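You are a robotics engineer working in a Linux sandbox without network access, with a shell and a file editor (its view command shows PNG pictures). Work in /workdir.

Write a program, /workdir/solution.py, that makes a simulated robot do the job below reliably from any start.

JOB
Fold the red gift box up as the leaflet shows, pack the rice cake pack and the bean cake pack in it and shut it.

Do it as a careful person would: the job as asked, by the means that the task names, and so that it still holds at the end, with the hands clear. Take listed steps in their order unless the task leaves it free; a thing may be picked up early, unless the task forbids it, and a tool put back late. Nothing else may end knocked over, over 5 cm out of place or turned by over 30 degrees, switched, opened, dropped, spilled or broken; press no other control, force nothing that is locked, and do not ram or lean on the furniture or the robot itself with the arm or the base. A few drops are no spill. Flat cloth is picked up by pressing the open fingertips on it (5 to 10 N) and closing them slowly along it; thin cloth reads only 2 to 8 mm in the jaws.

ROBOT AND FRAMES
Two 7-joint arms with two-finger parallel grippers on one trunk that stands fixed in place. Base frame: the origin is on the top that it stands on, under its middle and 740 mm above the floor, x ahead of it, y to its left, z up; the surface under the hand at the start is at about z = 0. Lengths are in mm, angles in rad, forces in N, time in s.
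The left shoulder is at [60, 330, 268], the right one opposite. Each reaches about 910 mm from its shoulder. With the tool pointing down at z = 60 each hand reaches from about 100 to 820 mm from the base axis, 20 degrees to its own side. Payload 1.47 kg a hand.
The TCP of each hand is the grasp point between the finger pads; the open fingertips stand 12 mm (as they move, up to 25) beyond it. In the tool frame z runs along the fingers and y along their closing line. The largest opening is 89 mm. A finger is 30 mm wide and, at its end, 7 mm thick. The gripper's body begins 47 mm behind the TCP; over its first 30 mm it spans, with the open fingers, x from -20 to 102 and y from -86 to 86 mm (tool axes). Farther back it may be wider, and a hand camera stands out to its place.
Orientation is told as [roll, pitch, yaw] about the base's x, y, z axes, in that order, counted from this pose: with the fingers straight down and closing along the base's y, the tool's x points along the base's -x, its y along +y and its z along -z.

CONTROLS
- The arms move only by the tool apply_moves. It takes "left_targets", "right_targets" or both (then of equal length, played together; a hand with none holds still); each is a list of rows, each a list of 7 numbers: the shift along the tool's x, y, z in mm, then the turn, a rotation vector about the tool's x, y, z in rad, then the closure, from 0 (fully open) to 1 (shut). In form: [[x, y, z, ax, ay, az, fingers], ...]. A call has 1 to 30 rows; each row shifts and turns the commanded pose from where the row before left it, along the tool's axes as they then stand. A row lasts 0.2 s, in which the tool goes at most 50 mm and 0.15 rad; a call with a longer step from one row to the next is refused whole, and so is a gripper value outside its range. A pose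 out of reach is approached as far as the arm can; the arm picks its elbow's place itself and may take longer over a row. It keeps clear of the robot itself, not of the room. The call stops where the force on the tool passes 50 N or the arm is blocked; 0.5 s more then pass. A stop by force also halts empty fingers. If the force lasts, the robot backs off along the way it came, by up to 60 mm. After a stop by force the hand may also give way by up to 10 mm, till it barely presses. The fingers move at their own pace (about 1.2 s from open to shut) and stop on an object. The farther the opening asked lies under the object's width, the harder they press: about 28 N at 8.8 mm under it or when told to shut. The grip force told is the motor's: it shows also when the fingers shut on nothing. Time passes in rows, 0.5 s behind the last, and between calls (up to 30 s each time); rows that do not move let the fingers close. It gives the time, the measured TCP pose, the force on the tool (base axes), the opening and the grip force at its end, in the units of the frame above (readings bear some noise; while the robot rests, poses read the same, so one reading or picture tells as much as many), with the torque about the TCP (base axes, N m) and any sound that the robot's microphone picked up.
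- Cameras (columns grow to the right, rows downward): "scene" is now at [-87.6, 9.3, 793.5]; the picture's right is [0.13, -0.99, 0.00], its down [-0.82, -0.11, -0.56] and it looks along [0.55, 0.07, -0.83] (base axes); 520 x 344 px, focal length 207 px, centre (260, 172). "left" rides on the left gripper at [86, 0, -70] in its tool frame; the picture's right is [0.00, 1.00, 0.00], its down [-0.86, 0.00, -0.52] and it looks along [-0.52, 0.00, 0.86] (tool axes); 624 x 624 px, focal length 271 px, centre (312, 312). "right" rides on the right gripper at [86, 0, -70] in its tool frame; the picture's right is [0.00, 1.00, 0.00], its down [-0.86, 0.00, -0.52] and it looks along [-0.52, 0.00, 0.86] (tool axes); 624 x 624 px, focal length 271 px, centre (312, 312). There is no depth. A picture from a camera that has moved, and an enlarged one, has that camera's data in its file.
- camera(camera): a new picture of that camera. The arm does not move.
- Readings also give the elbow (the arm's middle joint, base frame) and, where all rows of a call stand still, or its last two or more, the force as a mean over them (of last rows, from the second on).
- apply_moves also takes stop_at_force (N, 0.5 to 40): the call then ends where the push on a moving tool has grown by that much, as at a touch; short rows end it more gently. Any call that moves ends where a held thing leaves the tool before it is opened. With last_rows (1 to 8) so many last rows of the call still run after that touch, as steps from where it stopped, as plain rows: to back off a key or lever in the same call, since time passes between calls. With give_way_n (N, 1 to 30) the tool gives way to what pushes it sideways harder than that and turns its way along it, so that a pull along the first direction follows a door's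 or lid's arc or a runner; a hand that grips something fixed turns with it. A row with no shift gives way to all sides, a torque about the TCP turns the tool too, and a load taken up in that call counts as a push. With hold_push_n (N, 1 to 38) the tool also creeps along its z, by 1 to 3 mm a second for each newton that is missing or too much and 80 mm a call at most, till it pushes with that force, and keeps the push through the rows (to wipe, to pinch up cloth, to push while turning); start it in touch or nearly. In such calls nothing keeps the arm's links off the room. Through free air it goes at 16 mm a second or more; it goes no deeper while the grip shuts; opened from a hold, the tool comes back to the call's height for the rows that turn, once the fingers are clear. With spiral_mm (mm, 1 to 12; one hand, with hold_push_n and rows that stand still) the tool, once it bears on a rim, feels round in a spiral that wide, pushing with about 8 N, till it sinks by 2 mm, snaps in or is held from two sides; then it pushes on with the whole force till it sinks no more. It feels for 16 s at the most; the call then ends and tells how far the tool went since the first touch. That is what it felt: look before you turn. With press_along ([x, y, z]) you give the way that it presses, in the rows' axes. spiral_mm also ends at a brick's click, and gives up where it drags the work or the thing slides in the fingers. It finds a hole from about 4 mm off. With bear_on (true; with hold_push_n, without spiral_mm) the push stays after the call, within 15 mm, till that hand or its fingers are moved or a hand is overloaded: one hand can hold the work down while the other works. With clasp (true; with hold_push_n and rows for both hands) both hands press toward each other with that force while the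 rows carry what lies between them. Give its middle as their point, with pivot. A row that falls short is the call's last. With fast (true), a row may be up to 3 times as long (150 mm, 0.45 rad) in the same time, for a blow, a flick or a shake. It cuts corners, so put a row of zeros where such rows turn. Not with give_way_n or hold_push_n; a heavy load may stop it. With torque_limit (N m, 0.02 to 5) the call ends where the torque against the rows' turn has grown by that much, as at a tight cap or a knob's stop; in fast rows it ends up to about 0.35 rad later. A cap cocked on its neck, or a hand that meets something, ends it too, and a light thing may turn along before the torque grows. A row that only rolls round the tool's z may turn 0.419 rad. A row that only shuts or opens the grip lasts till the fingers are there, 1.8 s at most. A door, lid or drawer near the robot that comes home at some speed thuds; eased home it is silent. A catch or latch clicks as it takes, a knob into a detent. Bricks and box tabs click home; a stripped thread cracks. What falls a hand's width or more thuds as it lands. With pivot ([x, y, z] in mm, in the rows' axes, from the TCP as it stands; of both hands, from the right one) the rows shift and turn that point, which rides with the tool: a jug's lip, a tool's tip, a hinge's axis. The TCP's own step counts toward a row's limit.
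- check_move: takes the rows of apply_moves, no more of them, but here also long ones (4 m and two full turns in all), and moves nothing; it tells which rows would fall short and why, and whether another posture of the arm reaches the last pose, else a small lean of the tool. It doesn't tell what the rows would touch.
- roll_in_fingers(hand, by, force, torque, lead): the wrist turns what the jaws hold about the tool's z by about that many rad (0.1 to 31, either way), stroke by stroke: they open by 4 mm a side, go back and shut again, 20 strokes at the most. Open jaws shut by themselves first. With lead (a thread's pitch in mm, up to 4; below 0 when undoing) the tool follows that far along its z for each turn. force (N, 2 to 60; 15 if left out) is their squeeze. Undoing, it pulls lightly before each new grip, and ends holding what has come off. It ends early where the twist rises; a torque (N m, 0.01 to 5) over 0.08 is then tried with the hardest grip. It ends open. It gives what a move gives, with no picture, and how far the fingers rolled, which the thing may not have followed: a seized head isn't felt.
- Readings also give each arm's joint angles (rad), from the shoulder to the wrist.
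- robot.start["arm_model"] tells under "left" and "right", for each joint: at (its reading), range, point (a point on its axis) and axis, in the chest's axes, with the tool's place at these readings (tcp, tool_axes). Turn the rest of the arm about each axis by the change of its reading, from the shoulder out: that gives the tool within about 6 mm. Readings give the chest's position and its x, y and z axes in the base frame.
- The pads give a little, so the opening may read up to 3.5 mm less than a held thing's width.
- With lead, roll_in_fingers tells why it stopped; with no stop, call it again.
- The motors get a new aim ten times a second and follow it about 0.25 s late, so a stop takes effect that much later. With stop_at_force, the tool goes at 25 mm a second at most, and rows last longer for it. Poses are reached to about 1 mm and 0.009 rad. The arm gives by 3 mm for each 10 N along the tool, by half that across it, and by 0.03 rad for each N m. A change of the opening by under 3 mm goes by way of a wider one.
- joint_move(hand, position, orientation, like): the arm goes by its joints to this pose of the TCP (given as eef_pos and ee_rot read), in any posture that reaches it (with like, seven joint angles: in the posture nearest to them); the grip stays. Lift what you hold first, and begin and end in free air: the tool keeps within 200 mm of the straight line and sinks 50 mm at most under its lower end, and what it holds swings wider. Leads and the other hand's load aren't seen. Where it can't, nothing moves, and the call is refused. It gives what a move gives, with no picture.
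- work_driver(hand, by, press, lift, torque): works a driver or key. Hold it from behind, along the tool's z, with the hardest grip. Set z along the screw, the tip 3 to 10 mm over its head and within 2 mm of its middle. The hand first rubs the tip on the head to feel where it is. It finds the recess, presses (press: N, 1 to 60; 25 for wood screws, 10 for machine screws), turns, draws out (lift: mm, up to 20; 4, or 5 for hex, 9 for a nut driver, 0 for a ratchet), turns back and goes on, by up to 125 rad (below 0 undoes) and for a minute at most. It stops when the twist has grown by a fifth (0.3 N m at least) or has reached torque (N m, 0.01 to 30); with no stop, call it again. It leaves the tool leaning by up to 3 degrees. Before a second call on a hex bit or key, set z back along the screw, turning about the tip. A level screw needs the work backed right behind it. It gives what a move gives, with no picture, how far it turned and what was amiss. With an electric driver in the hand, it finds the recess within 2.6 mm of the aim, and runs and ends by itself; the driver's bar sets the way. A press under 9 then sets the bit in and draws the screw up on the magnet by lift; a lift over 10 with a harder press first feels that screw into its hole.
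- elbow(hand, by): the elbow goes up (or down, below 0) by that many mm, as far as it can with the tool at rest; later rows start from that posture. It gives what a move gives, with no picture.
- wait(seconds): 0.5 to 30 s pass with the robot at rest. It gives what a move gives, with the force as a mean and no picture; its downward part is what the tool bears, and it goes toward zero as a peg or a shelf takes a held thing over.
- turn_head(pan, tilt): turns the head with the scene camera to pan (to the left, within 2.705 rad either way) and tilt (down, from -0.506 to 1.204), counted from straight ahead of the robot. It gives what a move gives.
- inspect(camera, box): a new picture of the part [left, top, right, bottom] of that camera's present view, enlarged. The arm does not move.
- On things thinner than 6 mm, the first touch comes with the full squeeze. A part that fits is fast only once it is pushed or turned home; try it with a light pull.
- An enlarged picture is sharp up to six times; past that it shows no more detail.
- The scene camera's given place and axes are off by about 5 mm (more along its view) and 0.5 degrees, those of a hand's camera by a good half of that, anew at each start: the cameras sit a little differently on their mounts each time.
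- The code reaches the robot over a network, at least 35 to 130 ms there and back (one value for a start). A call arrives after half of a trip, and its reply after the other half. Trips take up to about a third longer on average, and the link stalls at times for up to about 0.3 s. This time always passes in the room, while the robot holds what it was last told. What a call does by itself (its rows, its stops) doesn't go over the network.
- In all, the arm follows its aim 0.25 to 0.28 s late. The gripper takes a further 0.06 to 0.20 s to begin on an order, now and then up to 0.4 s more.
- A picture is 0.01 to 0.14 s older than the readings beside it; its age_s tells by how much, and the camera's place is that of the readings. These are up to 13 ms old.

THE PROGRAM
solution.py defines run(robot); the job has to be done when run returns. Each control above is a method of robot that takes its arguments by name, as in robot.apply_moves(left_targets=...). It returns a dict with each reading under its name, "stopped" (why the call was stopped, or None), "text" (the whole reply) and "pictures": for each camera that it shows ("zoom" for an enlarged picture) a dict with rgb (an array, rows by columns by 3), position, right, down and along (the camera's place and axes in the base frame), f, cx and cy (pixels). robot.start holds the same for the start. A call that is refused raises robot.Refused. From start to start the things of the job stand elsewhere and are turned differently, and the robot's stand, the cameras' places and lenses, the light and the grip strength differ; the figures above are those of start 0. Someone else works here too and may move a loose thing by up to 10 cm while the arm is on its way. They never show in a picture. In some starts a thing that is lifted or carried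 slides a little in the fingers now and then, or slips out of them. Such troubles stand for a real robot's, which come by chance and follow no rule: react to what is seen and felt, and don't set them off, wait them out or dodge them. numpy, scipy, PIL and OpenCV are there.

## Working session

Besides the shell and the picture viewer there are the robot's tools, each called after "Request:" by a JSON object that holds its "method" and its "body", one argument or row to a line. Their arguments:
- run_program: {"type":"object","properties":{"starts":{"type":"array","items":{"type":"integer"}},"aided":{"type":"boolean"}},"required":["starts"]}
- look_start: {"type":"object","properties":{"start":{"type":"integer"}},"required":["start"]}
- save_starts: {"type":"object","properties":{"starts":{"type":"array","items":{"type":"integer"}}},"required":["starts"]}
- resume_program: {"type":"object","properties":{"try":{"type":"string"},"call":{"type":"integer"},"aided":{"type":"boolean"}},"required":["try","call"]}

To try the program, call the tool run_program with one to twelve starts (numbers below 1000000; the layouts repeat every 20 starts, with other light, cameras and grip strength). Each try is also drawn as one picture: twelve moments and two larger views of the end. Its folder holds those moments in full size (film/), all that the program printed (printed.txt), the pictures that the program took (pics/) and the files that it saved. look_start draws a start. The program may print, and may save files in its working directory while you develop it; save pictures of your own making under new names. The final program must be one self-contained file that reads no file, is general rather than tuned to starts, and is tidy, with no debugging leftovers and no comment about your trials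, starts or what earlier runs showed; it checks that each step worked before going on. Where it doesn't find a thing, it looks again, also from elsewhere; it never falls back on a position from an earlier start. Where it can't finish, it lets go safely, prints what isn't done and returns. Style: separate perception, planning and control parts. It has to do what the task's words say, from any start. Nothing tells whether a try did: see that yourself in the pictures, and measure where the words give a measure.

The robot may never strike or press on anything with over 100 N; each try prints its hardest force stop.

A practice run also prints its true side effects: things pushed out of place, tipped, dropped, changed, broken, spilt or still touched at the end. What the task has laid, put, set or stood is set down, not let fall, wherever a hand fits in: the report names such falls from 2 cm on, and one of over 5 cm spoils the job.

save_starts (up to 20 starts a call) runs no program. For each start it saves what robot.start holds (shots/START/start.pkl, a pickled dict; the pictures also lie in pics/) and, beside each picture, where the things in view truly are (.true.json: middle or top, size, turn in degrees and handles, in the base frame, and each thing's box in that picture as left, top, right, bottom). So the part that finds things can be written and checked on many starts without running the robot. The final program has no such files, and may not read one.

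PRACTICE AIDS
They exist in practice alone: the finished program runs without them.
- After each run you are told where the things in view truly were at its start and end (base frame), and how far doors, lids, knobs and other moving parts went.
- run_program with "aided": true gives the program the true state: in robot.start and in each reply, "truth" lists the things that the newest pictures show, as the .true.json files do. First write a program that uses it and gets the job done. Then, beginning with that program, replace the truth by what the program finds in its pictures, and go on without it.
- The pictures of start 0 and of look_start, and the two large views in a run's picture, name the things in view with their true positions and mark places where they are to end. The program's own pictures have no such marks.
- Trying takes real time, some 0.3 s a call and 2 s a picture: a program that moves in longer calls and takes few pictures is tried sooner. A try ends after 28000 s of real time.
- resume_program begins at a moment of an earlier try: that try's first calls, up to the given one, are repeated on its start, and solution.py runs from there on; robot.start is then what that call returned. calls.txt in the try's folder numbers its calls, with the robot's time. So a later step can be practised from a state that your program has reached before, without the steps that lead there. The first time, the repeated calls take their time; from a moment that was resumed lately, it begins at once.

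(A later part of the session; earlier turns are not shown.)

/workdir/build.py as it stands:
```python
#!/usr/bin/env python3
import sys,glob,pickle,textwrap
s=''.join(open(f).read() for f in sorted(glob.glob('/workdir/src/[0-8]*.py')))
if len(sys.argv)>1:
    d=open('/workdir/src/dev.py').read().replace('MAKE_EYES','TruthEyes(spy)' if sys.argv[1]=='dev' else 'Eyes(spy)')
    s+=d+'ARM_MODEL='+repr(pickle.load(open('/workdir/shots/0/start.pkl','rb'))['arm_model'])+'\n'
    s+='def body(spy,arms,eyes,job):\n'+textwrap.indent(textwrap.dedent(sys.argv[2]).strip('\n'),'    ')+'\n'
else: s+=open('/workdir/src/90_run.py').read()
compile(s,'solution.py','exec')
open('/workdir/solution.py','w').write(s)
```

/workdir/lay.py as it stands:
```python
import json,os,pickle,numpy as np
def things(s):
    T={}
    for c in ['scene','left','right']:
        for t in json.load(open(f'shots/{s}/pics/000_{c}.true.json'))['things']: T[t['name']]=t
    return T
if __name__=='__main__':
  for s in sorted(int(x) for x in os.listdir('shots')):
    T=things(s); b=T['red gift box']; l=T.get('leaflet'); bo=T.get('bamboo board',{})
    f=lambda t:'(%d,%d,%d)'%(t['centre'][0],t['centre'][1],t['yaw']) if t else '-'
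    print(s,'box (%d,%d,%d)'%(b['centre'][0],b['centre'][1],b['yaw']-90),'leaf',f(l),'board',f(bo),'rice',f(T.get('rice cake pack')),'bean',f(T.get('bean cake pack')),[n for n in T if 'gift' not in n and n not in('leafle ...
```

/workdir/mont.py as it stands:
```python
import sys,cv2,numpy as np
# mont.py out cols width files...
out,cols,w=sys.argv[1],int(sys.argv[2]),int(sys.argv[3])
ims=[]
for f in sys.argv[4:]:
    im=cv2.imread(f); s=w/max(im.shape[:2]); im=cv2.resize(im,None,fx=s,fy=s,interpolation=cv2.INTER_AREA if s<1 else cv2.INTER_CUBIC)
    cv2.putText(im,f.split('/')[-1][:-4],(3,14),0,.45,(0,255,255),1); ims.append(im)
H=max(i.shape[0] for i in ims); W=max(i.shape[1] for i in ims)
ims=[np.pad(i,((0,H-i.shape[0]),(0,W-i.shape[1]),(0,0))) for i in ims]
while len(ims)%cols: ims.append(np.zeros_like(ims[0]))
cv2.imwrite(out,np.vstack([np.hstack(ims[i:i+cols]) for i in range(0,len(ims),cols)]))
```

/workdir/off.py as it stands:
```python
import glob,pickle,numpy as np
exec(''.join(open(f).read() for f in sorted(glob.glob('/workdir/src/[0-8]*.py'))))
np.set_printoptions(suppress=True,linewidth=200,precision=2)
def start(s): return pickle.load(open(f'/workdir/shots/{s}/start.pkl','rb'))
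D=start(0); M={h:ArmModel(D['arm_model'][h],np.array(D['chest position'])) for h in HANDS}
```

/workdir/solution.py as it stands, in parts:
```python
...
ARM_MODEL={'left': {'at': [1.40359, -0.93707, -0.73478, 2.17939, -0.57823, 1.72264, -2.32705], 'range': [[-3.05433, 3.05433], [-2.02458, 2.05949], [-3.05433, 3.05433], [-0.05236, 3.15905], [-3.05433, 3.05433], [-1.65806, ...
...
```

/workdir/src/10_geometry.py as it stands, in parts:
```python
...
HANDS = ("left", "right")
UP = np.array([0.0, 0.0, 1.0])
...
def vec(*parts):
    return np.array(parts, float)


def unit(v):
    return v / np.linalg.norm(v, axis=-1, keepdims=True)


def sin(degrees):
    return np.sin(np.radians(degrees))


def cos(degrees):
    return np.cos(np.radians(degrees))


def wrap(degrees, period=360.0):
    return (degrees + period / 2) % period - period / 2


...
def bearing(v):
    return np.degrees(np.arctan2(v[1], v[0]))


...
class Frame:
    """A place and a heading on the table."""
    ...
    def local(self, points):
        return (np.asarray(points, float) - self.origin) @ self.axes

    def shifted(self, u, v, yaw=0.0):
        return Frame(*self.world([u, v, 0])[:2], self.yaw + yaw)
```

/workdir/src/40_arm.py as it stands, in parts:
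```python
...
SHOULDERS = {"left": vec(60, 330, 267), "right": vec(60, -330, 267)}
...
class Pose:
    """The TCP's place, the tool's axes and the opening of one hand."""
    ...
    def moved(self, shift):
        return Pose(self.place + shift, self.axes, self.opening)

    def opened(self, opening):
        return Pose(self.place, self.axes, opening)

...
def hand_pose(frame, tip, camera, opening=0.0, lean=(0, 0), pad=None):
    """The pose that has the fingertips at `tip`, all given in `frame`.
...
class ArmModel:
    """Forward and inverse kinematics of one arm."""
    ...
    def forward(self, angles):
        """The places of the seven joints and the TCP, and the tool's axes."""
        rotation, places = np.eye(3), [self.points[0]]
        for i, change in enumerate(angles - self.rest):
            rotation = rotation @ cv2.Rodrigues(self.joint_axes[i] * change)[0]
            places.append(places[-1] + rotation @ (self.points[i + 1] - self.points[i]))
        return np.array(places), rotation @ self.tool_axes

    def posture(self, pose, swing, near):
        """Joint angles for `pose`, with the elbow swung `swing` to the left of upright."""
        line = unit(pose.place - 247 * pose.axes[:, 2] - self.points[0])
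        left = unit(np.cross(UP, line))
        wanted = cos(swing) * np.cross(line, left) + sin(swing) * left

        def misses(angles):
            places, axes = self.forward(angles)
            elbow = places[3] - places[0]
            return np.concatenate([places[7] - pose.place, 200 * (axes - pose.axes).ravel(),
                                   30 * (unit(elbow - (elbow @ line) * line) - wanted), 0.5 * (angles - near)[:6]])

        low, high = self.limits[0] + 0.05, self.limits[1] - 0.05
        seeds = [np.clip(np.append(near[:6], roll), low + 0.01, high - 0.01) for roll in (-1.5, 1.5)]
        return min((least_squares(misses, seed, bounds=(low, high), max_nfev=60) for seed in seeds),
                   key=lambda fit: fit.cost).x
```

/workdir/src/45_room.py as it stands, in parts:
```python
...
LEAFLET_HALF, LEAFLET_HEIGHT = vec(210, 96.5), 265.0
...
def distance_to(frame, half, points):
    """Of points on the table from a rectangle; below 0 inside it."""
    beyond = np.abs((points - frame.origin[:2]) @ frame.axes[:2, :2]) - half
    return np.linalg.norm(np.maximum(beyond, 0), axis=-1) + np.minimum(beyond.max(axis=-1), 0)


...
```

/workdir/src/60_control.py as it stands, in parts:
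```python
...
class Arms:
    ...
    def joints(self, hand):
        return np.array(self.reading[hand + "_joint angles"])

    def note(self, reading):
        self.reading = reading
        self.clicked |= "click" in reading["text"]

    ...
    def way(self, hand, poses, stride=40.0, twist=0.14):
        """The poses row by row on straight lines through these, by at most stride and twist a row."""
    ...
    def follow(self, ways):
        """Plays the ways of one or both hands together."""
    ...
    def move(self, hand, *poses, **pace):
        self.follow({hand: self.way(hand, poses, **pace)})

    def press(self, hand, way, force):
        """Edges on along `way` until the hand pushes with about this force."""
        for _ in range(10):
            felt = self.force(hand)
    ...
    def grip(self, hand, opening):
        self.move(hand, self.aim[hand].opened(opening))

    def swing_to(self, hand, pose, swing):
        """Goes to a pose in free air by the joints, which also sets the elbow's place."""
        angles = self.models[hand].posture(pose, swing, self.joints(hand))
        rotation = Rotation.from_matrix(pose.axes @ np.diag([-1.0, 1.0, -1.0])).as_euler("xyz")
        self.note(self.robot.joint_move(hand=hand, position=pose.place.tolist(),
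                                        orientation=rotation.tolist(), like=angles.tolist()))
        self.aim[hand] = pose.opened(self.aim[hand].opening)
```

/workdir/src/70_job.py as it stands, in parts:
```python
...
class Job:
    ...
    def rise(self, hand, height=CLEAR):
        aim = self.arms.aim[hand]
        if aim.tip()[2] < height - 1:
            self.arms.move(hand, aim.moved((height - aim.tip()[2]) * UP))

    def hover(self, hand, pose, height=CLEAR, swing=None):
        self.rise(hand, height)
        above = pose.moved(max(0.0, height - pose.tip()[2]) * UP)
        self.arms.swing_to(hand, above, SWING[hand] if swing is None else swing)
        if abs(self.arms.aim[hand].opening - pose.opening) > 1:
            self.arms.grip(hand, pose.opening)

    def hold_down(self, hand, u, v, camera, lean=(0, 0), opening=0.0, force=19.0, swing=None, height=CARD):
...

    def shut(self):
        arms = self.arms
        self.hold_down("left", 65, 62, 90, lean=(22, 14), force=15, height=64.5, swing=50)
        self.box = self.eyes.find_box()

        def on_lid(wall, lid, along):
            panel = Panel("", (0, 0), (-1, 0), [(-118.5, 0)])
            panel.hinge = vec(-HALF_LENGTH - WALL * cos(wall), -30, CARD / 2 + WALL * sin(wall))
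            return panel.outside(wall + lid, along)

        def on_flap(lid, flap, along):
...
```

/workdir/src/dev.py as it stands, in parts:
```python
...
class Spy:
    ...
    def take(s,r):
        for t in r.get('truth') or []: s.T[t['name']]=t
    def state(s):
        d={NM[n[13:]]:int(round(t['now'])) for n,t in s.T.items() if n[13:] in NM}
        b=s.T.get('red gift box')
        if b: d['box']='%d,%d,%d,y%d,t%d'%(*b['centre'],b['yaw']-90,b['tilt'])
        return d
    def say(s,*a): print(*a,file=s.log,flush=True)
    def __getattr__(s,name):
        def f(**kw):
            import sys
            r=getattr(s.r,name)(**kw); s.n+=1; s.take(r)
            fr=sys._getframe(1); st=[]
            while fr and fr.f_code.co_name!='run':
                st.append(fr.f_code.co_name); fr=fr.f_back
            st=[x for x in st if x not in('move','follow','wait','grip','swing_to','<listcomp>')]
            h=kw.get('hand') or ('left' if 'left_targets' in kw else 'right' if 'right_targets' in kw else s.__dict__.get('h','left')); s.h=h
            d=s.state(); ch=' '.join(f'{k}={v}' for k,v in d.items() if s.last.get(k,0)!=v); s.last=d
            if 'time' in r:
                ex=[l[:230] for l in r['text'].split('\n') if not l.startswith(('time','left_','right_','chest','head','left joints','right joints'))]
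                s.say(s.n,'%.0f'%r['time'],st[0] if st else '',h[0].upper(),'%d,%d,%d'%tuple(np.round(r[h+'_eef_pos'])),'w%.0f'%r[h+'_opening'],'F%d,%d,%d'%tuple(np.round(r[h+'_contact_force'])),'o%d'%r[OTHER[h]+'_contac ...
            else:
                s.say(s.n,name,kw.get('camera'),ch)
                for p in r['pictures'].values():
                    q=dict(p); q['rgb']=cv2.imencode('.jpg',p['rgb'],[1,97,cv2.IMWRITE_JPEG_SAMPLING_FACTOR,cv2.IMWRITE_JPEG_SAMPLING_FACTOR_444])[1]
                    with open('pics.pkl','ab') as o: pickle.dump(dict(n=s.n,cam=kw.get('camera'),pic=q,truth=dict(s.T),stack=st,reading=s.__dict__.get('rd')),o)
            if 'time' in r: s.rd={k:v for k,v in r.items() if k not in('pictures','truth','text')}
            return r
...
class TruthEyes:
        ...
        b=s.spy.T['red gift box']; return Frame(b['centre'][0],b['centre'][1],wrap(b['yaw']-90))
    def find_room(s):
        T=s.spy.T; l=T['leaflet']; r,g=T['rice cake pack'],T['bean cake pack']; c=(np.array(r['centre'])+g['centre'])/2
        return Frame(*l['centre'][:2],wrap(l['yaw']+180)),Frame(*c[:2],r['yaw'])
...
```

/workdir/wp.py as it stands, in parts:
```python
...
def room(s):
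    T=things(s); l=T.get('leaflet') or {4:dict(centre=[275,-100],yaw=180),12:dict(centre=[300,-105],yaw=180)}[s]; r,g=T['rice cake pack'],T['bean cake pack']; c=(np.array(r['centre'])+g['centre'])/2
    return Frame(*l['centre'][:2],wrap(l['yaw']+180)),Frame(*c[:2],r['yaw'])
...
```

```bash
cd /workdir && cat > src/47_grasp.py <<'E'
# ======================================================================================
# Planning: grasps
# ======================================================================================

PACK = vec(100, 48, 18)
LONGEST = 636.0


def stretch(hand, pose, leaflet):
    """How far the wrist is from the shoulder; counted longer where the arm must arch over the leaflet."""
    back = SHOULDERS[hand] - pose.place + 247 * pose.axes[:, 2]
    arm = 76 * unit(back - (back @ pose.axes[:, 2]) * pose.axes[:, 2]) - back
    under_arm = SHOULDERS[hand][:2] + np.linspace(0, 1, 30)[:, None] * arm[:2]
    arches = distance_to(leaflet, LEAFLET_HALF * (1, 0), under_arm).min() < 70
    return np.linalg.norm(arm) + arches * max(0.0, 32 - 0.35 * arm[2])


class Grasp:
    """How a hand holds a pack, whose frame points away from the robot."""

    def __init__(self, hand, offset, lean, roll):
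        self.hand, self.offset, self.lean, self.roll = hand, offset, lean, roll

    def pose(self, pack, bottom, opening):
        pose = hand_pose(pack, (-self.offset, 0, bottom + 3), 0, PACK[1], (-self.lean, self.roll))
        return pose.moved(np.abs(pose.axes[2, :2]) @ (13, 32) * UP).opened(opening)


def facing_away(hand, pack):
    outward = bearing(pack.origin - SHOULDERS[hand])
    return Frame(*pack.origin[:2], outward + wrap(pack.yaw - outward, 180))


def plan_grasp(pack, bottom, leaflet):
    """The most upright and central grasp within reach, or None."""
    def cost(grasp):
        length = stretch(grasp.hand, grasp.pose(facing_away(grasp.hand, pack), bottom, PACK[1]), leaflet)
        return (np.inf if length > LONGEST else
                grasp.lean + grasp.offset + 3 * abs(grasp.roll) + max(0.0, length - 615) + 40 * (grasp.hand == "right"))
    best = min((Grasp(hand, offset, lean, roll) for hand in HANDS for offset in (0, 10, 20)
                for lean in range(0, 41, 5) for roll in (0, 4, -4, 7, -7)), key=cost)
    return best if np.isfinite(cost(best)) else None


E
cat > t.py <<'E'
from wp import *
for s in [x for x in range(20) if x!=13]:
    L,B=room(s); T=things(s); o=[]
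    for n in('rice','bean'):
        t=T[n+' cake pack']; p=Frame(*t['centre'][:2],t['yaw']); g=plan_grasp(p,8,L)
        o.append(g and (g.__dict__.values(),int(stretch(g.hand,g.pose(facing_away(g.hand,p),8,48),L))))
    print(s,o)
E
python3 t.py | sed 's/dict_values//g'
```

```text
0 [((['left', 0, 0, 0]), 594), ((['left', 0, 0, 0]), 543)]
1 [((['left', 0, 0, 0]), 505), ((['left', 0, 0, 0]), 579)]
2 [((['left', 0, 10, 0]), 598), ((['left', 0, 15, 0]), 605)]
3 [((['left', 0, 15, 0]), 614), ((['left', 0, 0, 0]), 561)]
4 [((['left', 0, 0, 0]), 567), ((['left', 0, 0, 0]), 586)]
5 [((['left', 0, 0, 0]), 568), ((['left', 0, 0, 0]), 587)]
6 [((['left', 0, 35, 0]), 614), ((['left', 0, 20, 0]), 605)]
7 [((['left', 0, 0, 0]), 553), ((['left', 0, 10, 0]), 611)]
8 [None, None]
9 [((['left', 0, 0, 0]), 577), ((['left', 0, 0, 0]), 601)]
10 [((['left', 0, 15, 0]), 613), ((['left', 0, 10, 0]), 608)]
11 [((['left', 0, 0, 0]), 596), ((['left', 0, 0, 0]), 557)]
12 [((['left', 0, 10, 0]), 609), ((['left', 0, 10, 0]), 606)]
14 [((['right', 0, 5, 0]), 615), ((['right', 0, 30, 0]), 618)]
15 [((['left', 0, 35, 0]), 612), ((['left', 0, 15, 0]), 619)]
16 [((['left', 0, 0, 0]), 572), ((['left', 0, 0, 0]), 530)]
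17 [((['left', 0, 0, 0]), 609), ((['left', 0, 0, 0]), 542)]
18 [((['left', 0, 0, 0]), 614), ((['left', 0, 0, 0]), 578)]
19 [((['left', 0, 20, 0]), 606), ((['left', 0, 25, 0]), 589)]
```

```bash
cd /workdir && python3 - <<'E'
s=open('src/70_job.py').read()
s=s.replace('''self.hold_down("left", 65, 62, 90, lean=(22, 14), force=15, height=64.5, swing=50)''','''self.hold_down("left", 62, 68, 90, lean=(6, 28), force=12, height=65, swing=50)''')
s=s.replace('''    def shut(self)''','''    def pack(self, name, floor):
        arms = self.arms
        pack, bottom = self.eyes.find_pack(name)
        grasp = plan_grasp(pack, bottom, self.leaflet)
        hand = grasp.hand
        pose = grasp.pose(facing_away(hand, pack), bottom, 72)
        self.rise(hand)
        self.hover(hand, pose, 100, swing=0)
        arms.move(hand, pose)
        arms.grip(hand, PACK[1] - 8)
        self.rise(hand, 100)
        pose = grasp.pose(self.box.shifted(-9, 0, -90), floor, PACK[1] - 8)
        self.hover(hand, pose, 100)
        arms.move(hand, pose.moved(10 * UP))
        arms.move(hand, pose, stride=4)
        arms.grip(hand, PACK[1] + 8)
        self.rise(hand)

    def shut(self)''')
open('src/70_job.py','w').write(s)
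s=open('src/dev.py').read()
s=s.replace('''    def find_room(s):''','''    def find_pack(s,name,*a,**k):
        t=s.spy.T[name+' cake pack']; return Frame(*t['centre'][:2],t['yaw']),t['foot_top_z'][0]
    def find_room(s):''')
s=s.replace('''        return d
''','''        for n in('rice','bean'):
            b=s.T.get(n+' cake pack')
            if b: d[n]='%d,%d,%d,y%d,t%d'%(*b['centre'],b['yaw'],b['tilt'])
        return d
''',1)
open('src/dev.py','w').write(s)
E
./build.py dev "
arms.aim['left'].opening=0; arms.aim['right'].opening=0
job.leaflet,job.board=Frame(313,-99,5),Frame(705,173,180)
spy.camera(camera='scene'); spy.camera(camera='left')
job.pack('rice',3); job.pack('bean',21); snap(spy)
job.shut(); snap(spy)
arms.wait(3); job.rise('right',170); arms.wait(2); job.rise('left'); arms.wait(5); snap(spy)
"
```

```text
(no output)
```

Request:
{"method": "resume_program", "body": {
  "try": "034_start9",
  "call": 237,
  "aided": true
}}

```text
start 9: the program ran to its end; ended at 422 s after 13 calls; force stops 0; side effects: none; picture: runs/035_start9/film.png
truly, at the start (base frame, mm): red gift box middle [316.0, 162.0, 2.0], turned 96.0 degrees; rice cake pack middle [705.0, 223.0, 17.0], turned 180.0 degrees; red gift box inside top [314.0, 162.0, 3.0], turned 96.0 degrees; bean cake pack middle [705.0, 123.0, 17.0], turned 180.0 degrees; leaflet middle [313.0, -99.0, 133.0], turned -175.0 degrees; red gift box left front ear middle [418.0, 55.0, 2.0], turned to -0.0 degrees (shut 90.0, open 0.0); red gift box left side middle [329.0, 45.0, 2.0], turned to -0.0 degrees (shut 90.0, open 0.0); red gift box right front ear middle [393.0, 288.0, 2.0], turned to -0.0 degrees (shut 90.0, open 0.0); red gift box wall top middle [444.0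, 176.0, 2.0], turned to -0.0 degrees (shut 90.0, open 0.0); red gift box front wall middle [410.0, 172.0, 2.0], turned to -0.0 degrees (shut 90.0, open 0.0); red gift box inner wall middle [477.0, 180.0, 2.0], turned to -0.0 degrees (shut 90.0, open 0.0); red gift box left back ear middle [239.0, 36.0, 2.0], turned to 0.0 degrees (shut 90.0, open 0.0); red gift box right side middle [303.0, 278.0, 2.0], turned to -0.0 degrees (shut 90.0, open 0.0); red gift box back wall middle [222.0, 152.0, 2.0], turned to -0.0 degrees (shut 90.0, open 0.0); red gift box right back ear middle [214.0, 268.0, 2.0], turned to 0.0 degrees (shut 90.0, open 0.0); bamboo board middle [705.0, 173.0, 6.0], turned 180.0 degrees
truly, at the end (base frame, mm): red gift box middle [402.0, 210.0, 2.0], turned 95.0 degrees; rice cake pack middle [394.0, 208.0, 12.0], turned 95.0 degrees; red gift box inside top [400.0, 210.0, 3.0], turned 95.0 degrees; bean cake pack middle [705.0, 123.0, 17.0], turned 180.0 degrees; red gift box wall top middle [463.0, 215.0, 63.0], turned to 79.8 degrees (shut 90.0, open 0.0); red gift box inner wall middle [459.0, 215.0, 34.0], turned to 99.4 degrees (shut 90.0, open 0.0); red gift box front wall middle [466.0, 216.0, 32.0], turned to 89.6 degrees (shut 90.0, open 0.0); red gift box left back ear middle [345.0, 147.0, 33.0], turned to 86.4 degrees (shut 90.0, open 0.0); red gift box right back ear middle [335.0, 262.0, 32.0], turned to 87.6 degrees (shut 90.0, open 0.0); red gift box left side middle [410.0, 123.0, 32.0], turned to 88.7 degrees (shut 90.0, open 0.0); red gift box right side middle [394.0, 296.0, 32.0], turned to 89.6 degrees (shut 90.0, open 0.0); red gift box back wall middle [314.0, 202.0, 21.0], turned to 38.2 degrees (shut 90.0, open 0.0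); red gift box lid middle [244.0, 196.0, 76.0], turned to 0.1 degrees (shut 90.0, open 0.0); red gift box left lid wing middle [262.0, 119.0, 95.0], turned to 99.9 degrees (shut 90.0, open 0.0); red gift box right lid wing middle [248.0, 275.0, 95.0], turned to 99.9 degrees (shut 90.0, open 0.0); red gift box lid flap middle [196.0, 192.0, 138.0], turned to 47.9 degrees (shut 90.0, open 0.0)
truly, parts that move: red gift box left front ear turns from 90 (shut) to 0 (open) degrees: -0 at the start, -0 to -0 on the way, -0 at the end; red gift box left side turns from 90 (shut) to 0 (open) degrees: -0 at the start, -0 to 88.7 on the way, 88.7 at the end; red gift box right front ear turns from 90 (shut) to 0 (open) degrees: -0 at the start, -0 to -0 on the way, -0 at the end; red gift box wall top turns from 90 (shut) to 0 (open) degrees: -0 at the start, -0 to 80.2 on the way, 79.8 at the end; red gift box front wall turns from 90 (shut) to 0 (open) degrees: -0 at the start, -0 to 89.6 on the way, 89.6 at the end; red gift box inner wall turns from 90 (shut) to 0 (open) degrees: -0 at the start, -0 to 99.4 on the way, 99.4 at the end; red gift box left back ear turns from 90 (shut) to 0 (open) degrees: 0 at the start, 0 to 90 on the way, 86.4 at the end; red gift box right side turns from 90 (shut) to 0 (open) degrees: -0 at the start, -0 to 89.6 on the way, 89.6 at the end
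FAILED it found no way there; nothing moved
12 {'sL': 90, 'wt': 80, 'iw': 99, 'beL': 88, 'wL': 100, 'bw': 38, 'sR': 89, 'beR': 86, 'lid': 0, 'wR': 100, 'fl': 48, 'fw': 90, 'box': '402,210,2,y5,t0', 'rice': '394,208,12,y95,t0', 'bean': '705,123,17,y180,t0'}
```

```bash
cd /workdir && ./lg
```

```text
/workdir/runs/035_start9
1 camera scene sL=90 wt=80 iw=99 beL=88 wL=100 bw=38 sR=89 beR=86 wR=100 fl=48 box=402,210,2,y5,t0 rice=705,223,17,y180,t0 bean=705,123,17,y180,t0
2 camera left fw=90
3 408 hover L 706,222,117 w0 F0,0,1 o0 
4 410 hover L 705,223,117 w72 F0,0,-1 o0 
5 411 pack L 705,222,34 w72 F0,0,0 o0 
6 413 pack L 705,222,34 w48 F0,-1,0 o0 
7 414 rise L 705,222,126 w48 F0,-1,0 o0 rice=706,222,108,y180,t0
8 417 hover L 393,209,124 w48 F0,0,0 o0 rice=393,209,107,y95,t0
9 418 pack L 394,208,39 w48 F0,0,-1 o0 rice=394,208,22,y95,t0
10 420 pack L 394,209,29 w48 F0,0,0 o0 rice=394,208,12,y95,t0
11 421 pack L 394,209,29 w56 F1,0,0 o1 
12 422 rise L 393,209,152 w56 F1,0,1 o1 
FAILED it found no way there; nothing moved
```

```bash
cd /workdir && ./build.py dev "
print(arms.joints('left').round(2).tolist())
job.leaflet=Frame(313,-99,5)
pack=Frame(705,123,180); g=plan_grasp(pack,8,job.leaflet); print(g.__dict__)
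pose=g.pose(facing_away('left',pack),8,72).moved(89*UP)
a=arms.models['left'].posture(pose,0,arms.joints('left')); print(a.round(2).tolist(), arms.models['left'].forward(a)[0][7],pose.place)
for d in (0,15,30,40,50,60):
    p=pose.moved(d*heading(-18)); print(d,int(stretch('left',p,job.leaflet)),spy.r.check_move(left_targets=rows_along([arms.aim['left'],p]))['text'][:200])
for d in (0,-10,-20,-30,-40):
    try: arms.swing_to('left',pose.moved(d*heading(-18)),0); print(d,'ok',arms.joints('left').round(2).tolist()); break
    except Exception as e: print(d,e)
"
```

```text
(no output)
```

Request:
{"method": "resume_program", "body": {
  "try": "035_start9",
  "call": 249,
  "aided": true
}}

```text
start 9: the program ran to its end; ended at 426 s after 7 calls; force stops 0; side effects: none; picture: runs/036_start9/film.png
truly, at the start (base frame, mm): red gift box middle [316.0, 162.0, 2.0], turned 96.0 degrees; rice cake pack middle [705.0, 223.0, 17.0], turned 180.0 degrees; red gift box inside top [314.0, 162.0, 3.0], turned 96.0 degrees; bean cake pack middle [705.0, 123.0, 17.0], turned 180.0 degrees; leaflet middle [313.0, -99.0, 133.0], turned -175.0 degrees; red gift box left front ear middle [418.0, 55.0, 2.0], turned to -0.0 degrees (shut 90.0, open 0.0); red gift box left side middle [329.0, 45.0, 2.0], turned to -0.0 degrees (shut 90.0, open 0.0); red gift box right front ear middle [393.0, 288.0, 2.0], turned to -0.0 degrees (shut 90.0, open 0.0); red gift box wall top middle [444.0, 176.0, 2.0], turned to -0.0 degrees (shut 90.0, open 0.0); red gift box front wall middle [410.0, 172.0, 2.0], turned to -0.0 degrees (shut 90.0, open 0.0); red gift box inner wall middle [477.0, 180.0, 2.0], turned to -0.0 degrees (shut 90.0, open 0.0); red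 gift box left back ear middle [239.0, 36.0, 2.0], turned to 0.0 degrees (shut 90.0, open 0.0); red gift box right side middle [303.0, 278.0, 2.0], turned to -0.0 degrees (shut 90.0, open 0.0); red gift box back wall middle [222.0, 152.0, 2.0], turned to -0.0 degrees (shut 90.0, open 0.0); red gift box right back ear middle [214.0, 268.0, 2.0], turned to 0.0 degrees (shut 90.0, open 0.0); bamboo board middle [705.0, 173.0, 6.0], turned 180.0 degrees
truly, at the end (base frame, mm): red gift box middle [402.0, 210.0, 2.0], turned 95.0 degrees; rice cake pack middle [394.0, 208.0, 12.0], turned 95.0 degrees; red gift box inside top [400.0, 210.0, 3.0], turned 95.0 degrees; bean cake pack middle [705.0, 123.0, 17.0], turned 180.0 degrees; bamboo board middle [705.0, 173.0, 6.0], turned 180.0 degrees; red gift box left side middle [410.0, 123.0, 32.0], turned to 88.7 degrees (shut 90.0, open 0.0); red gift box wall top middle [463.0, 215.0, 63.0], turned to 79.8 degrees (shut 90.0, open 0.0); red gift box left back ear middle [345.0, 147.0, 33.0], turned to 86.4 degrees (shut 90.0, open 0.0); red gift box left lid wing middle [262.0, 119.0, 95.0], turned to 99.9 degrees (shut 90.0, open 0.0); red gift box inner wall middle [459.0, 215.0, 34.0], turned to 99.4 degrees (shut 90.0, open 0.0); red gift box front wall middle [466.0, 216.0, 32.0], turned to 89.6 degrees (shut 90.0, open 0.0); leaflet middle [313.0, -99.0, 133.0], turned -175.0 degrees; red gift box back wall middle [314.0, 202.0, 21.0], turned to 38.2 degrees (shut 90.0, open 0.0); red gift box lid middle [244.0, 196.0, 76.0], turned to 0.1 degrees (shut 90.0, open 0.0); red gift box lid flap middle [196.0, 192.0, 138.0], turned to 47.9 degrees (shut 90.0, open 0.0); red gift box right back ear middle [335.0, 262.0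, 32.0], turned to 87.6 degrees (shut 90.0, open 0.0)
truly, parts that move: red gift box left front ear turns from 90 (shut) to 0 (open) degrees: -0 at the start, -0 to -0 on the way, -0 at the end; red gift box left side turns from 90 (shut) to 0 (open) degrees: -0 at the start, -0 to 88.7 on the way, 88.7 at the end; red gift box right front ear turns from 90 (shut) to 0 (open) degrees: -0 at the start, -0 to -0 on the way, -0 at the end; red gift box wall top turns from 90 (shut) to 0 (open) degrees: -0 at the start, -0 to 79.8 on the way, 79.8 at the end; red gift box front wall turns from 90 (shut) to 0 (open) degrees: -0 at the start, -0 to 89.6 on the way, 89.6 at the end; red gift box inner wall turns from 90 (shut) to 0 (open) degrees: -0 at the start, -0 to 99.4 on the way, 99.4 at the end; red gift box left back ear turns from 90 (shut) to 0 (open) degrees: 0 at the start, 0 to 86.4 on the way, 86.4 at the end; red gift box right side turns from 90 (shut) to 0 (open) degrees: -0 at the start, -0 to 89.6 on the way, 89.6 at the end
[1.5, -0.62, -1.09, 2.53, -0.65, 1.03, -0.62]
{'hand': 'left', 'offset': 0, 'lean': 0, 'roll': 0}
[0.31, 0.85, -0.0, 1.1, 0.0, 1.2, 0.31] [705. 123. 123.] [705. 123. 123.]
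0 610 every row is in reach
15 624 every row is in reach
30 639 every row is in reach
40 649 every row is in reach
50 659 left hand would fall short: row 1 (row 1: joint 1 at its end (1 is at the shoulder); short by 23.0 mm and 0.087 rad; no clear posture reaches the last pose from here; it does with the tool turned by [
60 669 left hand would fall short: row 1 (row 1: the arm is stretched; short by 21.0 mm and 0.07 rad; no clear posture reaches the last pose from here; it does with the tool turned by [0.0, -0.524, 0.0] rad 
0 ok [0.31, 0.85, -0.0, 1.09, 0.0, 1.2, 0.31]
1 {'wt': 80, 'iw': 99, 'fw': 90, 'beR': 86, 'beL': 88, 'sR': 89, 'sL': 90, 'bw': 38, 'lid': 0, 'wR': 100, 'wL': 100, 'fl': 48, 'box': '402,210,2,y5,t0', 'rice': '394,208,12,y95,t0', 'bean': '705,123,17,y180,t0'}
```

```bash
cd /workdir && python3 - <<'E'
s=open('src/40_arm.py').read()
i=s.index('    def posture(')
s=s[:i]+'''    def solve(self, pose, seed, wishes):
        """Joint angles for `pose` that keep `wishes(angles, places)` small, and how badly they miss."""
        def misses(angles):
            places, axes = self.forward(angles)
            return np.concatenate([places[7] - pose.place, 200 * (axes - pose.axes).ravel(), wishes(angles, places)])
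        low, high = self.limits[0] + 0.05, self.limits[1] - 0.05
        fit = least_squares(misses, np.clip(seed, low + 0.01, high - 0.01), bounds=(low, high), max_nfev=60, ftol=1e-4)
        return fit.x, fit.cost

    def posture(self, pose, swing, near):
        """Joint angles for `pose`, with the elbow swung `swing` to the left of upright."""
        line = unit(pose.place - 247 * pose.axes[:, 2] - self.points[0])
        left = unit(np.cross(UP, line))
        wanted = cos(swing) * np.cross(line, left) + sin(swing) * left

        def wishes(angles, places):
            elbow = places[3] - places[0]
            return np.concatenate([30 * (unit(elbow - (elbow @ line) * line) - wanted), 0.5 * (angles - near)[:6]])
        return min((self.solve(pose, np.append(near[:6], roll), wishes) for roll in (-1.5, 1.5)), key=lambda fit: fit[1])[0]

    def legs(self, first, last, splits=3):
        """Postures up to `last` such that the tool neither sinks nor strays between them."""
        middle = (first + last) / 2
        (a, a_axes), (b, b_axes), (m, m_axes) = (self.forward(angles) for angles in (first, last, middle))
        place, down = (a[7] + b[7]) / 2, unit(a_axes[:, 2] + b_axes[:, 2])
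        if not splits or (place[2] - m[7, 2] < 10 and np.linalg.norm(place - m[7]) < 45):
            return [last]
        axes = Rotation.from_rotvec(np.cross(m_axes[:, 2], down)).as_matrix() @ m_axes
        between, _ = self.solve(Pose(place, axes, 0), middle, lambda angles, _: 3 * (angles - middle))
        return self.legs(first, between, splits - 1) + self.legs(between, last, splits - 1)


'''
open('src/40_arm.py','w').write(s)
s=open('src/60_control.py').read()
i=s.index('    def swing_to(')
s=s[:i]+'''    def swing_to(self, hand, pose, swing):
        """Goes to a pose in free air by the joints, which also sets the elbow's place."""
        model, opening = self.models[hand], self.aim[hand].opening
        legs = model.legs(self.joints(hand), model.posture(pose, swing, self.joints(hand)))
        stops = [Pose(places[7], axes, opening) for places, axes in map(model.forward, legs[:-1])]
        for angles, stop in zip(legs, stops + [pose.opened(opening)]):
            rotation = Rotation.from_matrix(stop.axes @ np.diag([-1.0, 1.0, -1.0])).as_euler("xyz")
            try:
                self.note(self.robot.joint_move(hand=hand, position=stop.place.tolist(),
                                                orientation=rotation.tolist(), like=angles.tolist()))
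            except self.robot.Refused:
                self.move(hand, stop)
            self.aim[hand] = stop


'''
open('src/60_control.py','w').write(s)
s=open('src/dev.py').read()
s=s.replace('''            r=getattr(s.r,name)(**kw); s.n+=1; s.take(r)
''','''            try: r=getattr(s.r,name)(**kw)
            except s.Refused as e: s.say('REFUSED',name,e,kw.get('position')); raise
            s.n+=1; s.take(r)
''')
open('src/dev.py','w').write(s)
E
./build.py dev "
arms.aim['left'].opening=56; arms.aim['right'].opening=0
job.leaflet,job.board=Frame(313,-99,5),Frame(705,173,180)
spy.camera(camera='scene')
job.pack('bean',21); snap(spy)
job.shut(); snap(spy)
arms.wait(3); job.rise('right',170); arms.wait(2); job.rise('left'); arms.wait(5); snap(spy)
"
```

```text
(no output)
```

Request:
{"method": "resume_program", "body": {
  "try": "035_start9",
  "call": 249,
  "aided": true
}}

```text
start 9: the program ran to its end; ended at 472 s after 33 calls; force stops 0; side effects: gift roll is still touched; gift lid is still touched; gift flap is still touched; picture: runs/037_start9/film.png
truly, at the start (base frame, mm): red gift box middle [316.0, 162.0, 2.0], turned 96.0 degrees; rice cake pack middle [705.0, 223.0, 17.0], turned 180.0 degrees; red gift box inside top [314.0, 162.0, 3.0], turned 96.0 degrees; bean cake pack middle [705.0, 123.0, 17.0], turned 180.0 degrees; leaflet middle [313.0, -99.0, 133.0], turned -175.0 degrees; red gift box left front ear middle [418.0, 55.0, 2.0], turned to -0.0 degrees (shut 90.0, open 0.0); red gift box left side middle [329.0, 45.0, 2.0], turned to -0.0 degrees (shut 90.0, open 0.0); red gift box right front ear middle [393.0, 288.0, 2.0], turned to -0.0 degrees (shut 90.0, open 0.0); red gift box wall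 top middle [444.0, 176.0, 2.0], turned to -0.0 degrees (shut 90.0, open 0.0); red gift box front wall middle [410.0, 172.0, 2.0], turned to -0.0 degrees (shut 90.0, open 0.0); red gift box inner wall middle [477.0, 180.0, 2.0], turned to -0.0 degrees (shut 90.0, open 0.0); red gift box left back ear middle [239.0, 36.0, 2.0], turned to 0.0 degrees (shut 90.0, open 0.0); red gift box right side middle [303.0, 278.0, 2.0], turned to -0.0 degrees (shut 90.0, open 0.0); red gift box back wall middle [222.0, 152.0, 2.0], turned to -0.0 degrees (shut 90.0, open 0.0); red gift box right back ear middle [214.0, 268.0, 2.0], turned to 0.0 degrees (shut 90.0, open 0.0); bamboo board middle [705.0, 173.0, 6.0], turned 180.0 degrees
truly, at the end (base frame, mm): red gift box middle [406.0, 208.0, 2.0], turned 97.0 degrees; rice cake pack middle [398.0, 206.0, 12.0], turned 97.0 degrees; red gift box inside top [404.0, 208.0, 3.0], turned 97.0 degrees; bean cake pack middle [398.0, 205.0, 30.0], turned 97.0 degrees; red gift box lid flap middle [445.0, 213.0, 150.0], turned to 52.5 degrees (shut 90.0, open 0.0); red gift box right front ear middle [459.0, 273.0, 32.0], turned to 89.6 degrees (shut 90.0, open 0.0); red gift box lid middle [381.0, 205.0, 107.0], turned to 40.8 degrees (shut 90.0, open 0.0); red gift box right lid wing middle [390.0, 285.0, 95.0], turned to 99.8 degrees (shut 90.0, open 0.0); red gift box left lid wing middle [409.0, 130.0, 95.0], turned to 99.7 degrees (shut 90.0, open 0.0); red gift box wall top middle [466.0, 216.0, 63.0], turned to 79.8 degrees (shut 90.0, open 0.0); red gift box right side middle [395.0, 294.0, 32.0], turned to 89.6 degrees (shut 90.0, open 0.0); red gift box inner wall middle [463.0, 215.0, 34.0], turned to 99.4 degrees (shut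 90.0, open 0.0); red gift box front wall middle [470.0, 216.0, 32.0], turned to 89.6 degrees (shut 90.0, open 0.0); red gift box left front ear middle [474.0, 159.0, 33.0], turned to 89.6 degrees (shut 90.0, open 0.0); red gift box left side middle [417.0, 122.0, 32.0], turned to 88.7 degrees (shut 90.0, open 0.0); red gift box right back ear middle [338.0, 257.0, 32.0], turned to 89.9 degrees (shut 90.0, open 0.0)
truly, parts that move: red gift box left front ear turns from 90 (shut) to 0 (open) degrees: -0 at the start, -0 to 89.6 on the way, 89.6 at the end; red gift box left side turns from 90 (shut) to 0 (open) degrees: -0 at the start, -0 to 88.7 on the way, 88.7 at the end; red gift box right front ear turns from 90 (shut) to 0 (open) degrees: -0 at the start, -0 to 89.6 on the way, 89.6 at the end; red gift box wall top turns from 90 (shut) to 0 (open) degrees: -0 at the start, -0 to 79.8 on the way, 79.8 at the end; red gift box front wall turns from 90 (shut) to 0 (open) degrees: -0 at the start, -0 to 89.6 on the way, 89.6 at the end; red gift box inner wall turns from 90 (shut) to 0 (open) degrees: -0 at the start, -0 to 99.4 on the way, 99.4 at the end; red gift box left back ear turns from 90 (shut) to 0 (open) degrees: 0 at the start, 0 to 90 on the way, 90 at the end; red gift box right side turns from 90 (shut) to 0 (open) degrees: -0 at the start, -0 to 89.6 on the way, 89.6 at the end
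FAILED a move was cut short: stopped in row 1 (right hand): the arm was blocked (forearm on something outside); the commanded pose is now the measured one
33 {'wt': 80, 'iw': 99, 'fw': 90, 'beR': 90, 'beL': 90, 'sR': 89, 'sL': 90, 'feR': 90, 'bw': 90, 'lid': 41, 'wR': 100, 'wL': 100, 'fl': 52, 'feL': 90, 'box': '406,208,2,y7,t0', 'rice': '398,206,12,y97,t0', 'bean': '398,205,30,y97,t0'}
```

```bash
cd /workdir && ./lg
```

```text
/workdir/runs/037_start9
1 camera scene wt=80 iw=99 fw=90 beR=86 beL=88 sR=89 sL=90 feR=90 bw=38 wR=100 wL=100 box=402,210,2,y5,t0 rice=394,208,12,y95,t0 bean=705,123,17,y180,t0
2 424 hover L 472,188,143 w56 F0,0,-1 o0 
3 426 hover L 549,166,135 w56 F0,0,-1 o0 
4 428 hover L 704,123,118 w56 F0,0,0 o0 fl=48
5 429 hover L 705,123,118 w72 F0,-1,0 o0 
6 430 pack L 705,123,34 w72 F1,0,0 o0 
7 431 pack L 704,123,35 w48 F0,0,0 o0 bean=705,123,17,y-180,t0
8 433 rise L 703,124,121 w48 F0,0,-2 o0 bean=704,124,104,y-180,t0
9 435 hover L 549,166,122 w48 F0,0,0 o0 bean=550,166,105,y144,t0
10 436 hover L 471,188,123 w48 F0,-1,-1 o0 bean=471,187,105,y123,t0
11 438 hover L 393,209,123 w48 F0,0,0 o0 bean=393,208,106,y95,t0
12 439 pack L 394,209,56 w48 F-1,1,-1 o1 bean=394,207,39,y95,t0
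13 440 pack L 394,209,47 w48 F0,0,2 o0 bean=394,208,30,y95,t0
14 442 pack L 394,209,46 w56 F1,-1,1 o0 
15 443 rise L 393,210,151 w56 F0,0,0 o0 
16 camera scene 
17 inspect scene feL=90
18 446 hover L 460,295,151 w56 F0,1,0 o0 
19 448 hover L 460,295,152 w0 F0,0,-1 o0 
20 449 hold_down L 460,295,102 w0 F-1,0,0 o0 
21 450 hold_down L 460,295,92 w0 F-1,1,7 o0 
22 451 press L 460,295,92 w0 F-2,0,9 o0 
23 452 press L 461,295,92 w0 F-2,0,13 o0 
24 457 hover R 154,158,222 w0 F1,-1,0 o11 
25 458 shut R 154,159,79 w0 F1,0,0 o13 
26 460 shut R 205,163,130 w0 F0,0,0 o12 bw=50 lid=1
27 461 shut R 270,168,172 w0 F0,0,0 o12 bw=70 lid=3
28 462 shut R 325,173,174 w0 F0,1,-1 o11 beR=90 beL=90 bw=88 lid=6
29 464 shut R 359,176,152 w0 F-2,0,2 o12 bw=90 lid=26 bean=394,207,30,y95,t0
30 465 shut R 375,177,128 w0 F0,-1,1 o11 lid=47 box=403,210,2,y5,t0
31 468 shut R 408,181,149 w81 F-2,0,0 o11 lid=46 box=404,209,2,y6,t0 rice=395,208,12,y96,t0 bean=395,207,30,y96,t0
32 470 shut R 421,181,140 w75 F0,0,1 o11 fl=54 rice=396,207,12,y96,t0 bean=396,206,30,y96,t0
33 472 shut R 422,182,152 w74 F-1,1,2 o2 lid=41 fl=52 box=406,208,2,y7,t0 rice=398,206,12,y97,t0 bean=398,205,30,y97,t0 the right forearm leant on something, up to 41 N hardest press of base, trunk or arm so far: 36 N stops so far: 1 stopped in row 1 (right hand): the arm was blocked (forearm on something outside); the commanded pose is now the measured one
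FAILED a move was cut short: stopped in row 1 (right hand): the arm was blocked (forearm on something outside); the commanded pose is now the measured one
```

```bash
cd /workdir && ls runs/037_start9/film; python3 mont.py v/m.png 2 640 runs/037_start9/film/{09,11}*; sed -i "s/'o%d'%r\[OTHER\[h\]+'_contact_force'\]\[2\],ch/'o%d'%r[OTHER[h]+'_contact_force'][2],'e%d'%r[h+'_elbow'][2],ch/" src/dev.py
```

```text
00_421s.png
01_421s.png
02_422s.png
03_422s.png
04_422s.png
05_443s.png
06_443s.png
07_468s.png
08_468s.png
09_468s.png
10_472s.png
11_472s.png
```

View /workdir/v/m.png

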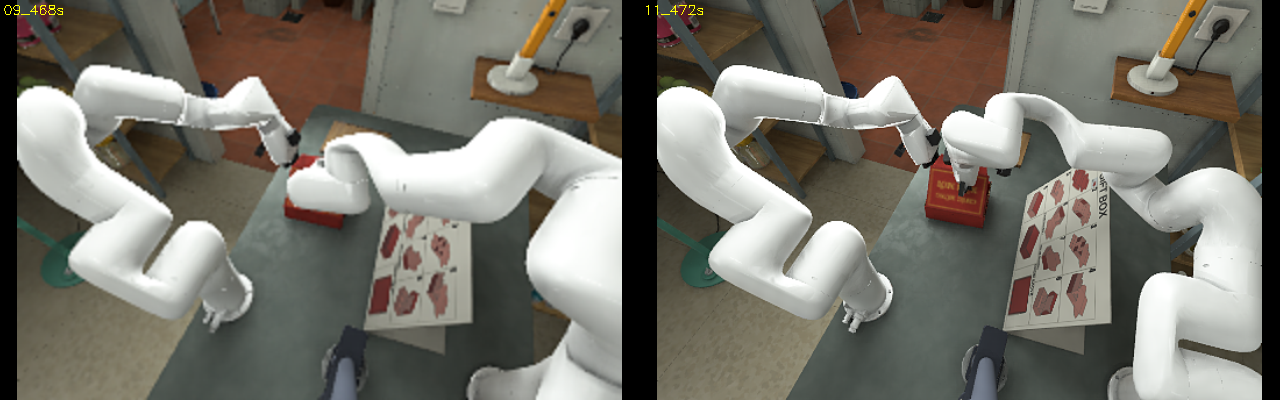

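```bash
cd /workdir
python3 - <<'E'
s=open('src/40_arm.py').read()
s=s.replace('''    def legs(''','''    def swing(self, angles):
        """How far the elbow is swung to the left of upright."""
        places = self.forward(angles)[0] - self.points[0]
        left = unit(np.cross(UP, places[5]))
        return np.degrees(np.arctan2(places[3] @ left, places[3] @ np.cross(unit(places[5]), left)))

    def legs(''')
open('src/40_arm.py','w').write(s)
s=open('src/60_control.py').read()
s=s.replace('''        self.follow({hand: self.way(hand, poses, **pace)})
''','''        self.follow({hand: self.way(hand, poses, **pace)})
        # The right arm arches over the leaflet, and its elbow drifts sideways as the hand tilts.
        if hand == "right" and self.models[hand].swing(self.joints(hand)) < -18:
            self.note(self.robot.elbow(hand=hand, by=150))
''')
open('src/60_control.py','w').write(s)
s=open('src/dev.py').read()
s=s.replace("'e%d'%r[h+'_elbow'][2],ch","s.arm(r,h),ch")
s=s.replace('''    def say(s''','''    def arm(s,r,h):
        m=ArmModel(ARM_MODEL[h],vec(0,0,268)); a=np.array(r[h+'_joint angles']); o='e%d'%m.swing(a); l=s.T.get('leaflet')
        if l and h=='right':
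            P=m.forward(a)[0]; pts=np.concatenate([np.linspace(P[i],P[j],20) for i,j in((0,3),(3,5),(5,6),(6,7))])
            q=Frame(*l['centre'][:2],l['yaw']).local(pts)-[0,0,265]; q[:,0]=np.maximum(abs(q[:,0])-210,0); c=np.linalg.norm(q,axis=1).min()
            s.cmin=min(s.__dict__.get('cmin',999),c); o+=' c%d'%c
        return o
    def say(s''')
open('src/dev.py','w').write(s)
E
./build.py dev "
arms.aim['left'].opening=56; arms.aim['right'].opening=0
job.leaflet,job.board=Frame(313,-99,5),Frame(705,173,180)
spy.camera(camera='scene')
job.shut(); snap(spy)
arms.wait(3); job.rise('right',170); arms.wait(2); job.rise('left'); arms.wait(5); snap(spy)
"
```

```text
(no output)
```

Request:
{"method": "resume_program", "body": {
  "try": "037_start9",
  "call": 264,
  "aided": true
}}

```text
start 9: the program ran to its end; ended at 471 s after 17 calls; force stops 0; side effects: gift roll is still touched; gift flap is still touched; picture: runs/038_start9/film.png
truly, at the start (base frame, mm): red gift box middle [316.0, 162.0, 2.0], turned 96.0 degrees; rice cake pack middle [705.0, 223.0, 17.0], turned 180.0 degrees; red gift box inside top [314.0, 162.0, 3.0], turned 96.0 degrees; bean cake pack middle [705.0, 123.0, 17.0], turned 180.0 degrees; leaflet middle [313.0, -99.0, 133.0], turned -175.0 degrees; red gift box left front ear middle [418.0, 55.0, 2.0], turned to -0.0 degrees (shut 90.0, open 0.0); red gift box left side middle [329.0, 45.0, 2.0], turned to -0.0 degrees (shut 90.0, open 0.0); red gift box right front ear middle [393.0, 288.0, 2.0], turned to -0.0 degrees (shut 90.0, open 0.0); red gift box wall top middle [444.0, 176.0, 2.0], turned to -0.0 degrees (shut 90.0, open 0.0); red gift box front wall middle [410.0, 172.0, 2.0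], turned to -0.0 degrees (shut 90.0, open 0.0); red gift box inner wall middle [477.0, 180.0, 2.0], turned to -0.0 degrees (shut 90.0, open 0.0); red gift box left back ear middle [239.0, 36.0, 2.0], turned to 0.0 degrees (shut 90.0, open 0.0); red gift box right side middle [303.0, 278.0, 2.0], turned to -0.0 degrees (shut 90.0, open 0.0); red gift box back wall middle [222.0, 152.0, 2.0], turned to -0.0 degrees (shut 90.0, open 0.0); red gift box right back ear middle [214.0, 268.0, 2.0], turned to 0.0 degrees (shut 90.0, open 0.0); bamboo board middle [705.0, 173.0, 6.0], turned 180.0 degrees
truly, at the end (base frame, mm): red gift box middle [405.0, 209.0, 2.0], turned 96.0 degrees; rice cake pack middle [396.0, 207.0, 12.0], turned 96.0 degrees; red gift box inside top [403.0, 209.0, 3.0], turned 96.0 degrees; red gift box lid flap middle [454.0, 214.0, 127.0], turned to 66.8 degrees (shut 90.0, open 0.0); red gift box lid middle [386.0, 207.0, 101.0], turned to 49.6 degrees (shut 90.0, open 0.0); red gift box left lid wing middle [411.0, 131.0, 86.0], turned to 99.8 degrees (shut 90.0, open 0.0); red gift box wall top middle [465.0, 215.0, 63.0], turned to 79.8 degrees (shut 90.0, open 0.0); red gift box right side middle [395.0, 295.0, 32.0], turned to 89.6 degrees (shut 90.0, open 0.0); red gift box inner wall middle [461.0, 215.0, 34.0], turned to 99.4 degrees (shut 90.0, open 0.0); red gift box front wall middle [468.0, 216.0, 32.0], turned to 89.6 degrees (shut 90.0, open 0.0); red gift box left front ear middle [471.0, 158.0, 33.0], turned to 89.6 degrees (shut 90.0, open 0.0); red gift box left side middle [414.0, 122.0, 32.0], turned to 88.7 degrees (shut 90.0, open 0.0); red gift box left back ear middle [350.0, 145.0, 33.0], turned to 90.0 degrees (shut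 90.0, open 0.0); red gift box back wall middle [341.0, 202.0, 32.0], turned to 90.4 degrees (shut 90.0, open 0.0); red gift box right back ear middle [338.0, 259.0, 32.0], turned to 90.0 degrees (shut 90.0, open 0.0); bamboo board middle [705.0, 173.0, 6.0], turned 180.0 degrees
truly, parts that move: red gift box left front ear turns from 90 (shut) to 0 (open) degrees: -0 at the start, -0 to 89.6 on the way, 89.6 at the end; red gift box left side turns from 90 (shut) to 0 (open) degrees: -0 at the start, -0 to 88.7 on the way, 88.7 at the end; red gift box right front ear turns from 90 (shut) to 0 (open) degrees: -0 at the start, -0 to -0 on the way, -0 at the end; red gift box wall top turns from 90 (shut) to 0 (open) degrees: -0 at the start, -0 to 79.8 on the way, 79.8 at the end; red gift box front wall turns from 90 (shut) to 0 (open) degrees: -0 at the start, -0 to 89.6 on the way, 89.6 at the end; red gift box inner wall turns from 90 (shut) to 0 (open) degrees: -0 at the start, -0 to 99.4 on the way, 99.4 at the end; red gift box left back ear turns from 90 (shut) to 0 (open) degrees: 0 at the start, 0 to 90 on the way, 90 at the end; red gift box right side turns from 90 (shut) to 0 (open) degrees: -0 at the start, -0 to 89.6 on the way, 89.6 at the end
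FAILED a move was cut short: out of reach
17 {'wt': 80, 'iw': 99, 'fw': 90, 'beL': 90, 'beR': 90, 'sL': 90, 'sR': 89, 'feR': 90, 'bw': 90, 'lid': 49, 'wL': 100, 'wR': 100, 'fl': 67, 'box': '405,209,2,y6,t0', 'rice': '396,207,12,y96,t0', 'bean': '396,206,30,y96,t0'}
```

```bash
cd /workdir && ./lg | sed -E 's/ (rice|bean)=[^ ]*//g'
```

```text
/workdir/runs/038_start9
1 camera scene wt=80 iw=99 fw=90 beL=88 beR=86 sL=90 sR=89 feR=90 bw=38 wL=100 wR=100 box=402,210,2,y5,t0
2 446 hover L 460,295,151 w56 F0,0,-1 o0 e46 
3 448 hover L 460,295,151 w0 F1,0,0 o0 e46 
4 449 hold_down L 460,295,102 w0 F0,0,-1 o0 e44 
5 450 hold_down L 460,295,92 w0 F-3,0,9 o0 e44
6 451 press L 460,295,92 w0 F-2,1,12 o0 e45
7 456 hover R 154,158,222 w0 F0,0,1 o10 e0 fl=48
8 458 shut R 154,159,78 w0 F0,0,0 o10 e-2 
9 459 shut R 205,163,131 w0 F-1,0,-1 o11 e-1 bw=50 lid=1
10 460 shut R 270,168,171 w0 F0,1,-1 o10 e-1 beR=88 bw=70 lid=3
11 462 shut R 325,174,175 w0 F-1,1,1 o10 e0 beL=90 beR=90 bw=88 lid=6
12 463 shut R 358,176,153 w0 F-2,-1,2 o10 e0 bw=90 lid=26
13 464 shut R 375,178,128 w0 F-1,0,2 o10 e0 lid=47
14 467 shut R 409,181,149 w80 F-2,-1,1 o9 e1 lid=46 box=404,209,2,y6,t1
15 469 shut R 421,180,141 w76 F0,0,1 o10 e-51 fl=55 box=404,209,2,y6,t0
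16 470 shut R 421,180,141 w76 F0,-1,-1 o9 e-51 fl=54 right hand out of reach, approached as far as the arm can: row 1
17 471 shut R 420,181,138 w61 F0,0,1 o9 e-77 lid=49 fl=67 box=405,209,2,y6,t0 right hand out of reach, approached as far as the arm can: row 2 (row 2: joint 7 at its end (1 is at the shoulder); short by 3.0 mm and 0.07 rad)
FAILED a move was cut short: out of reach
```

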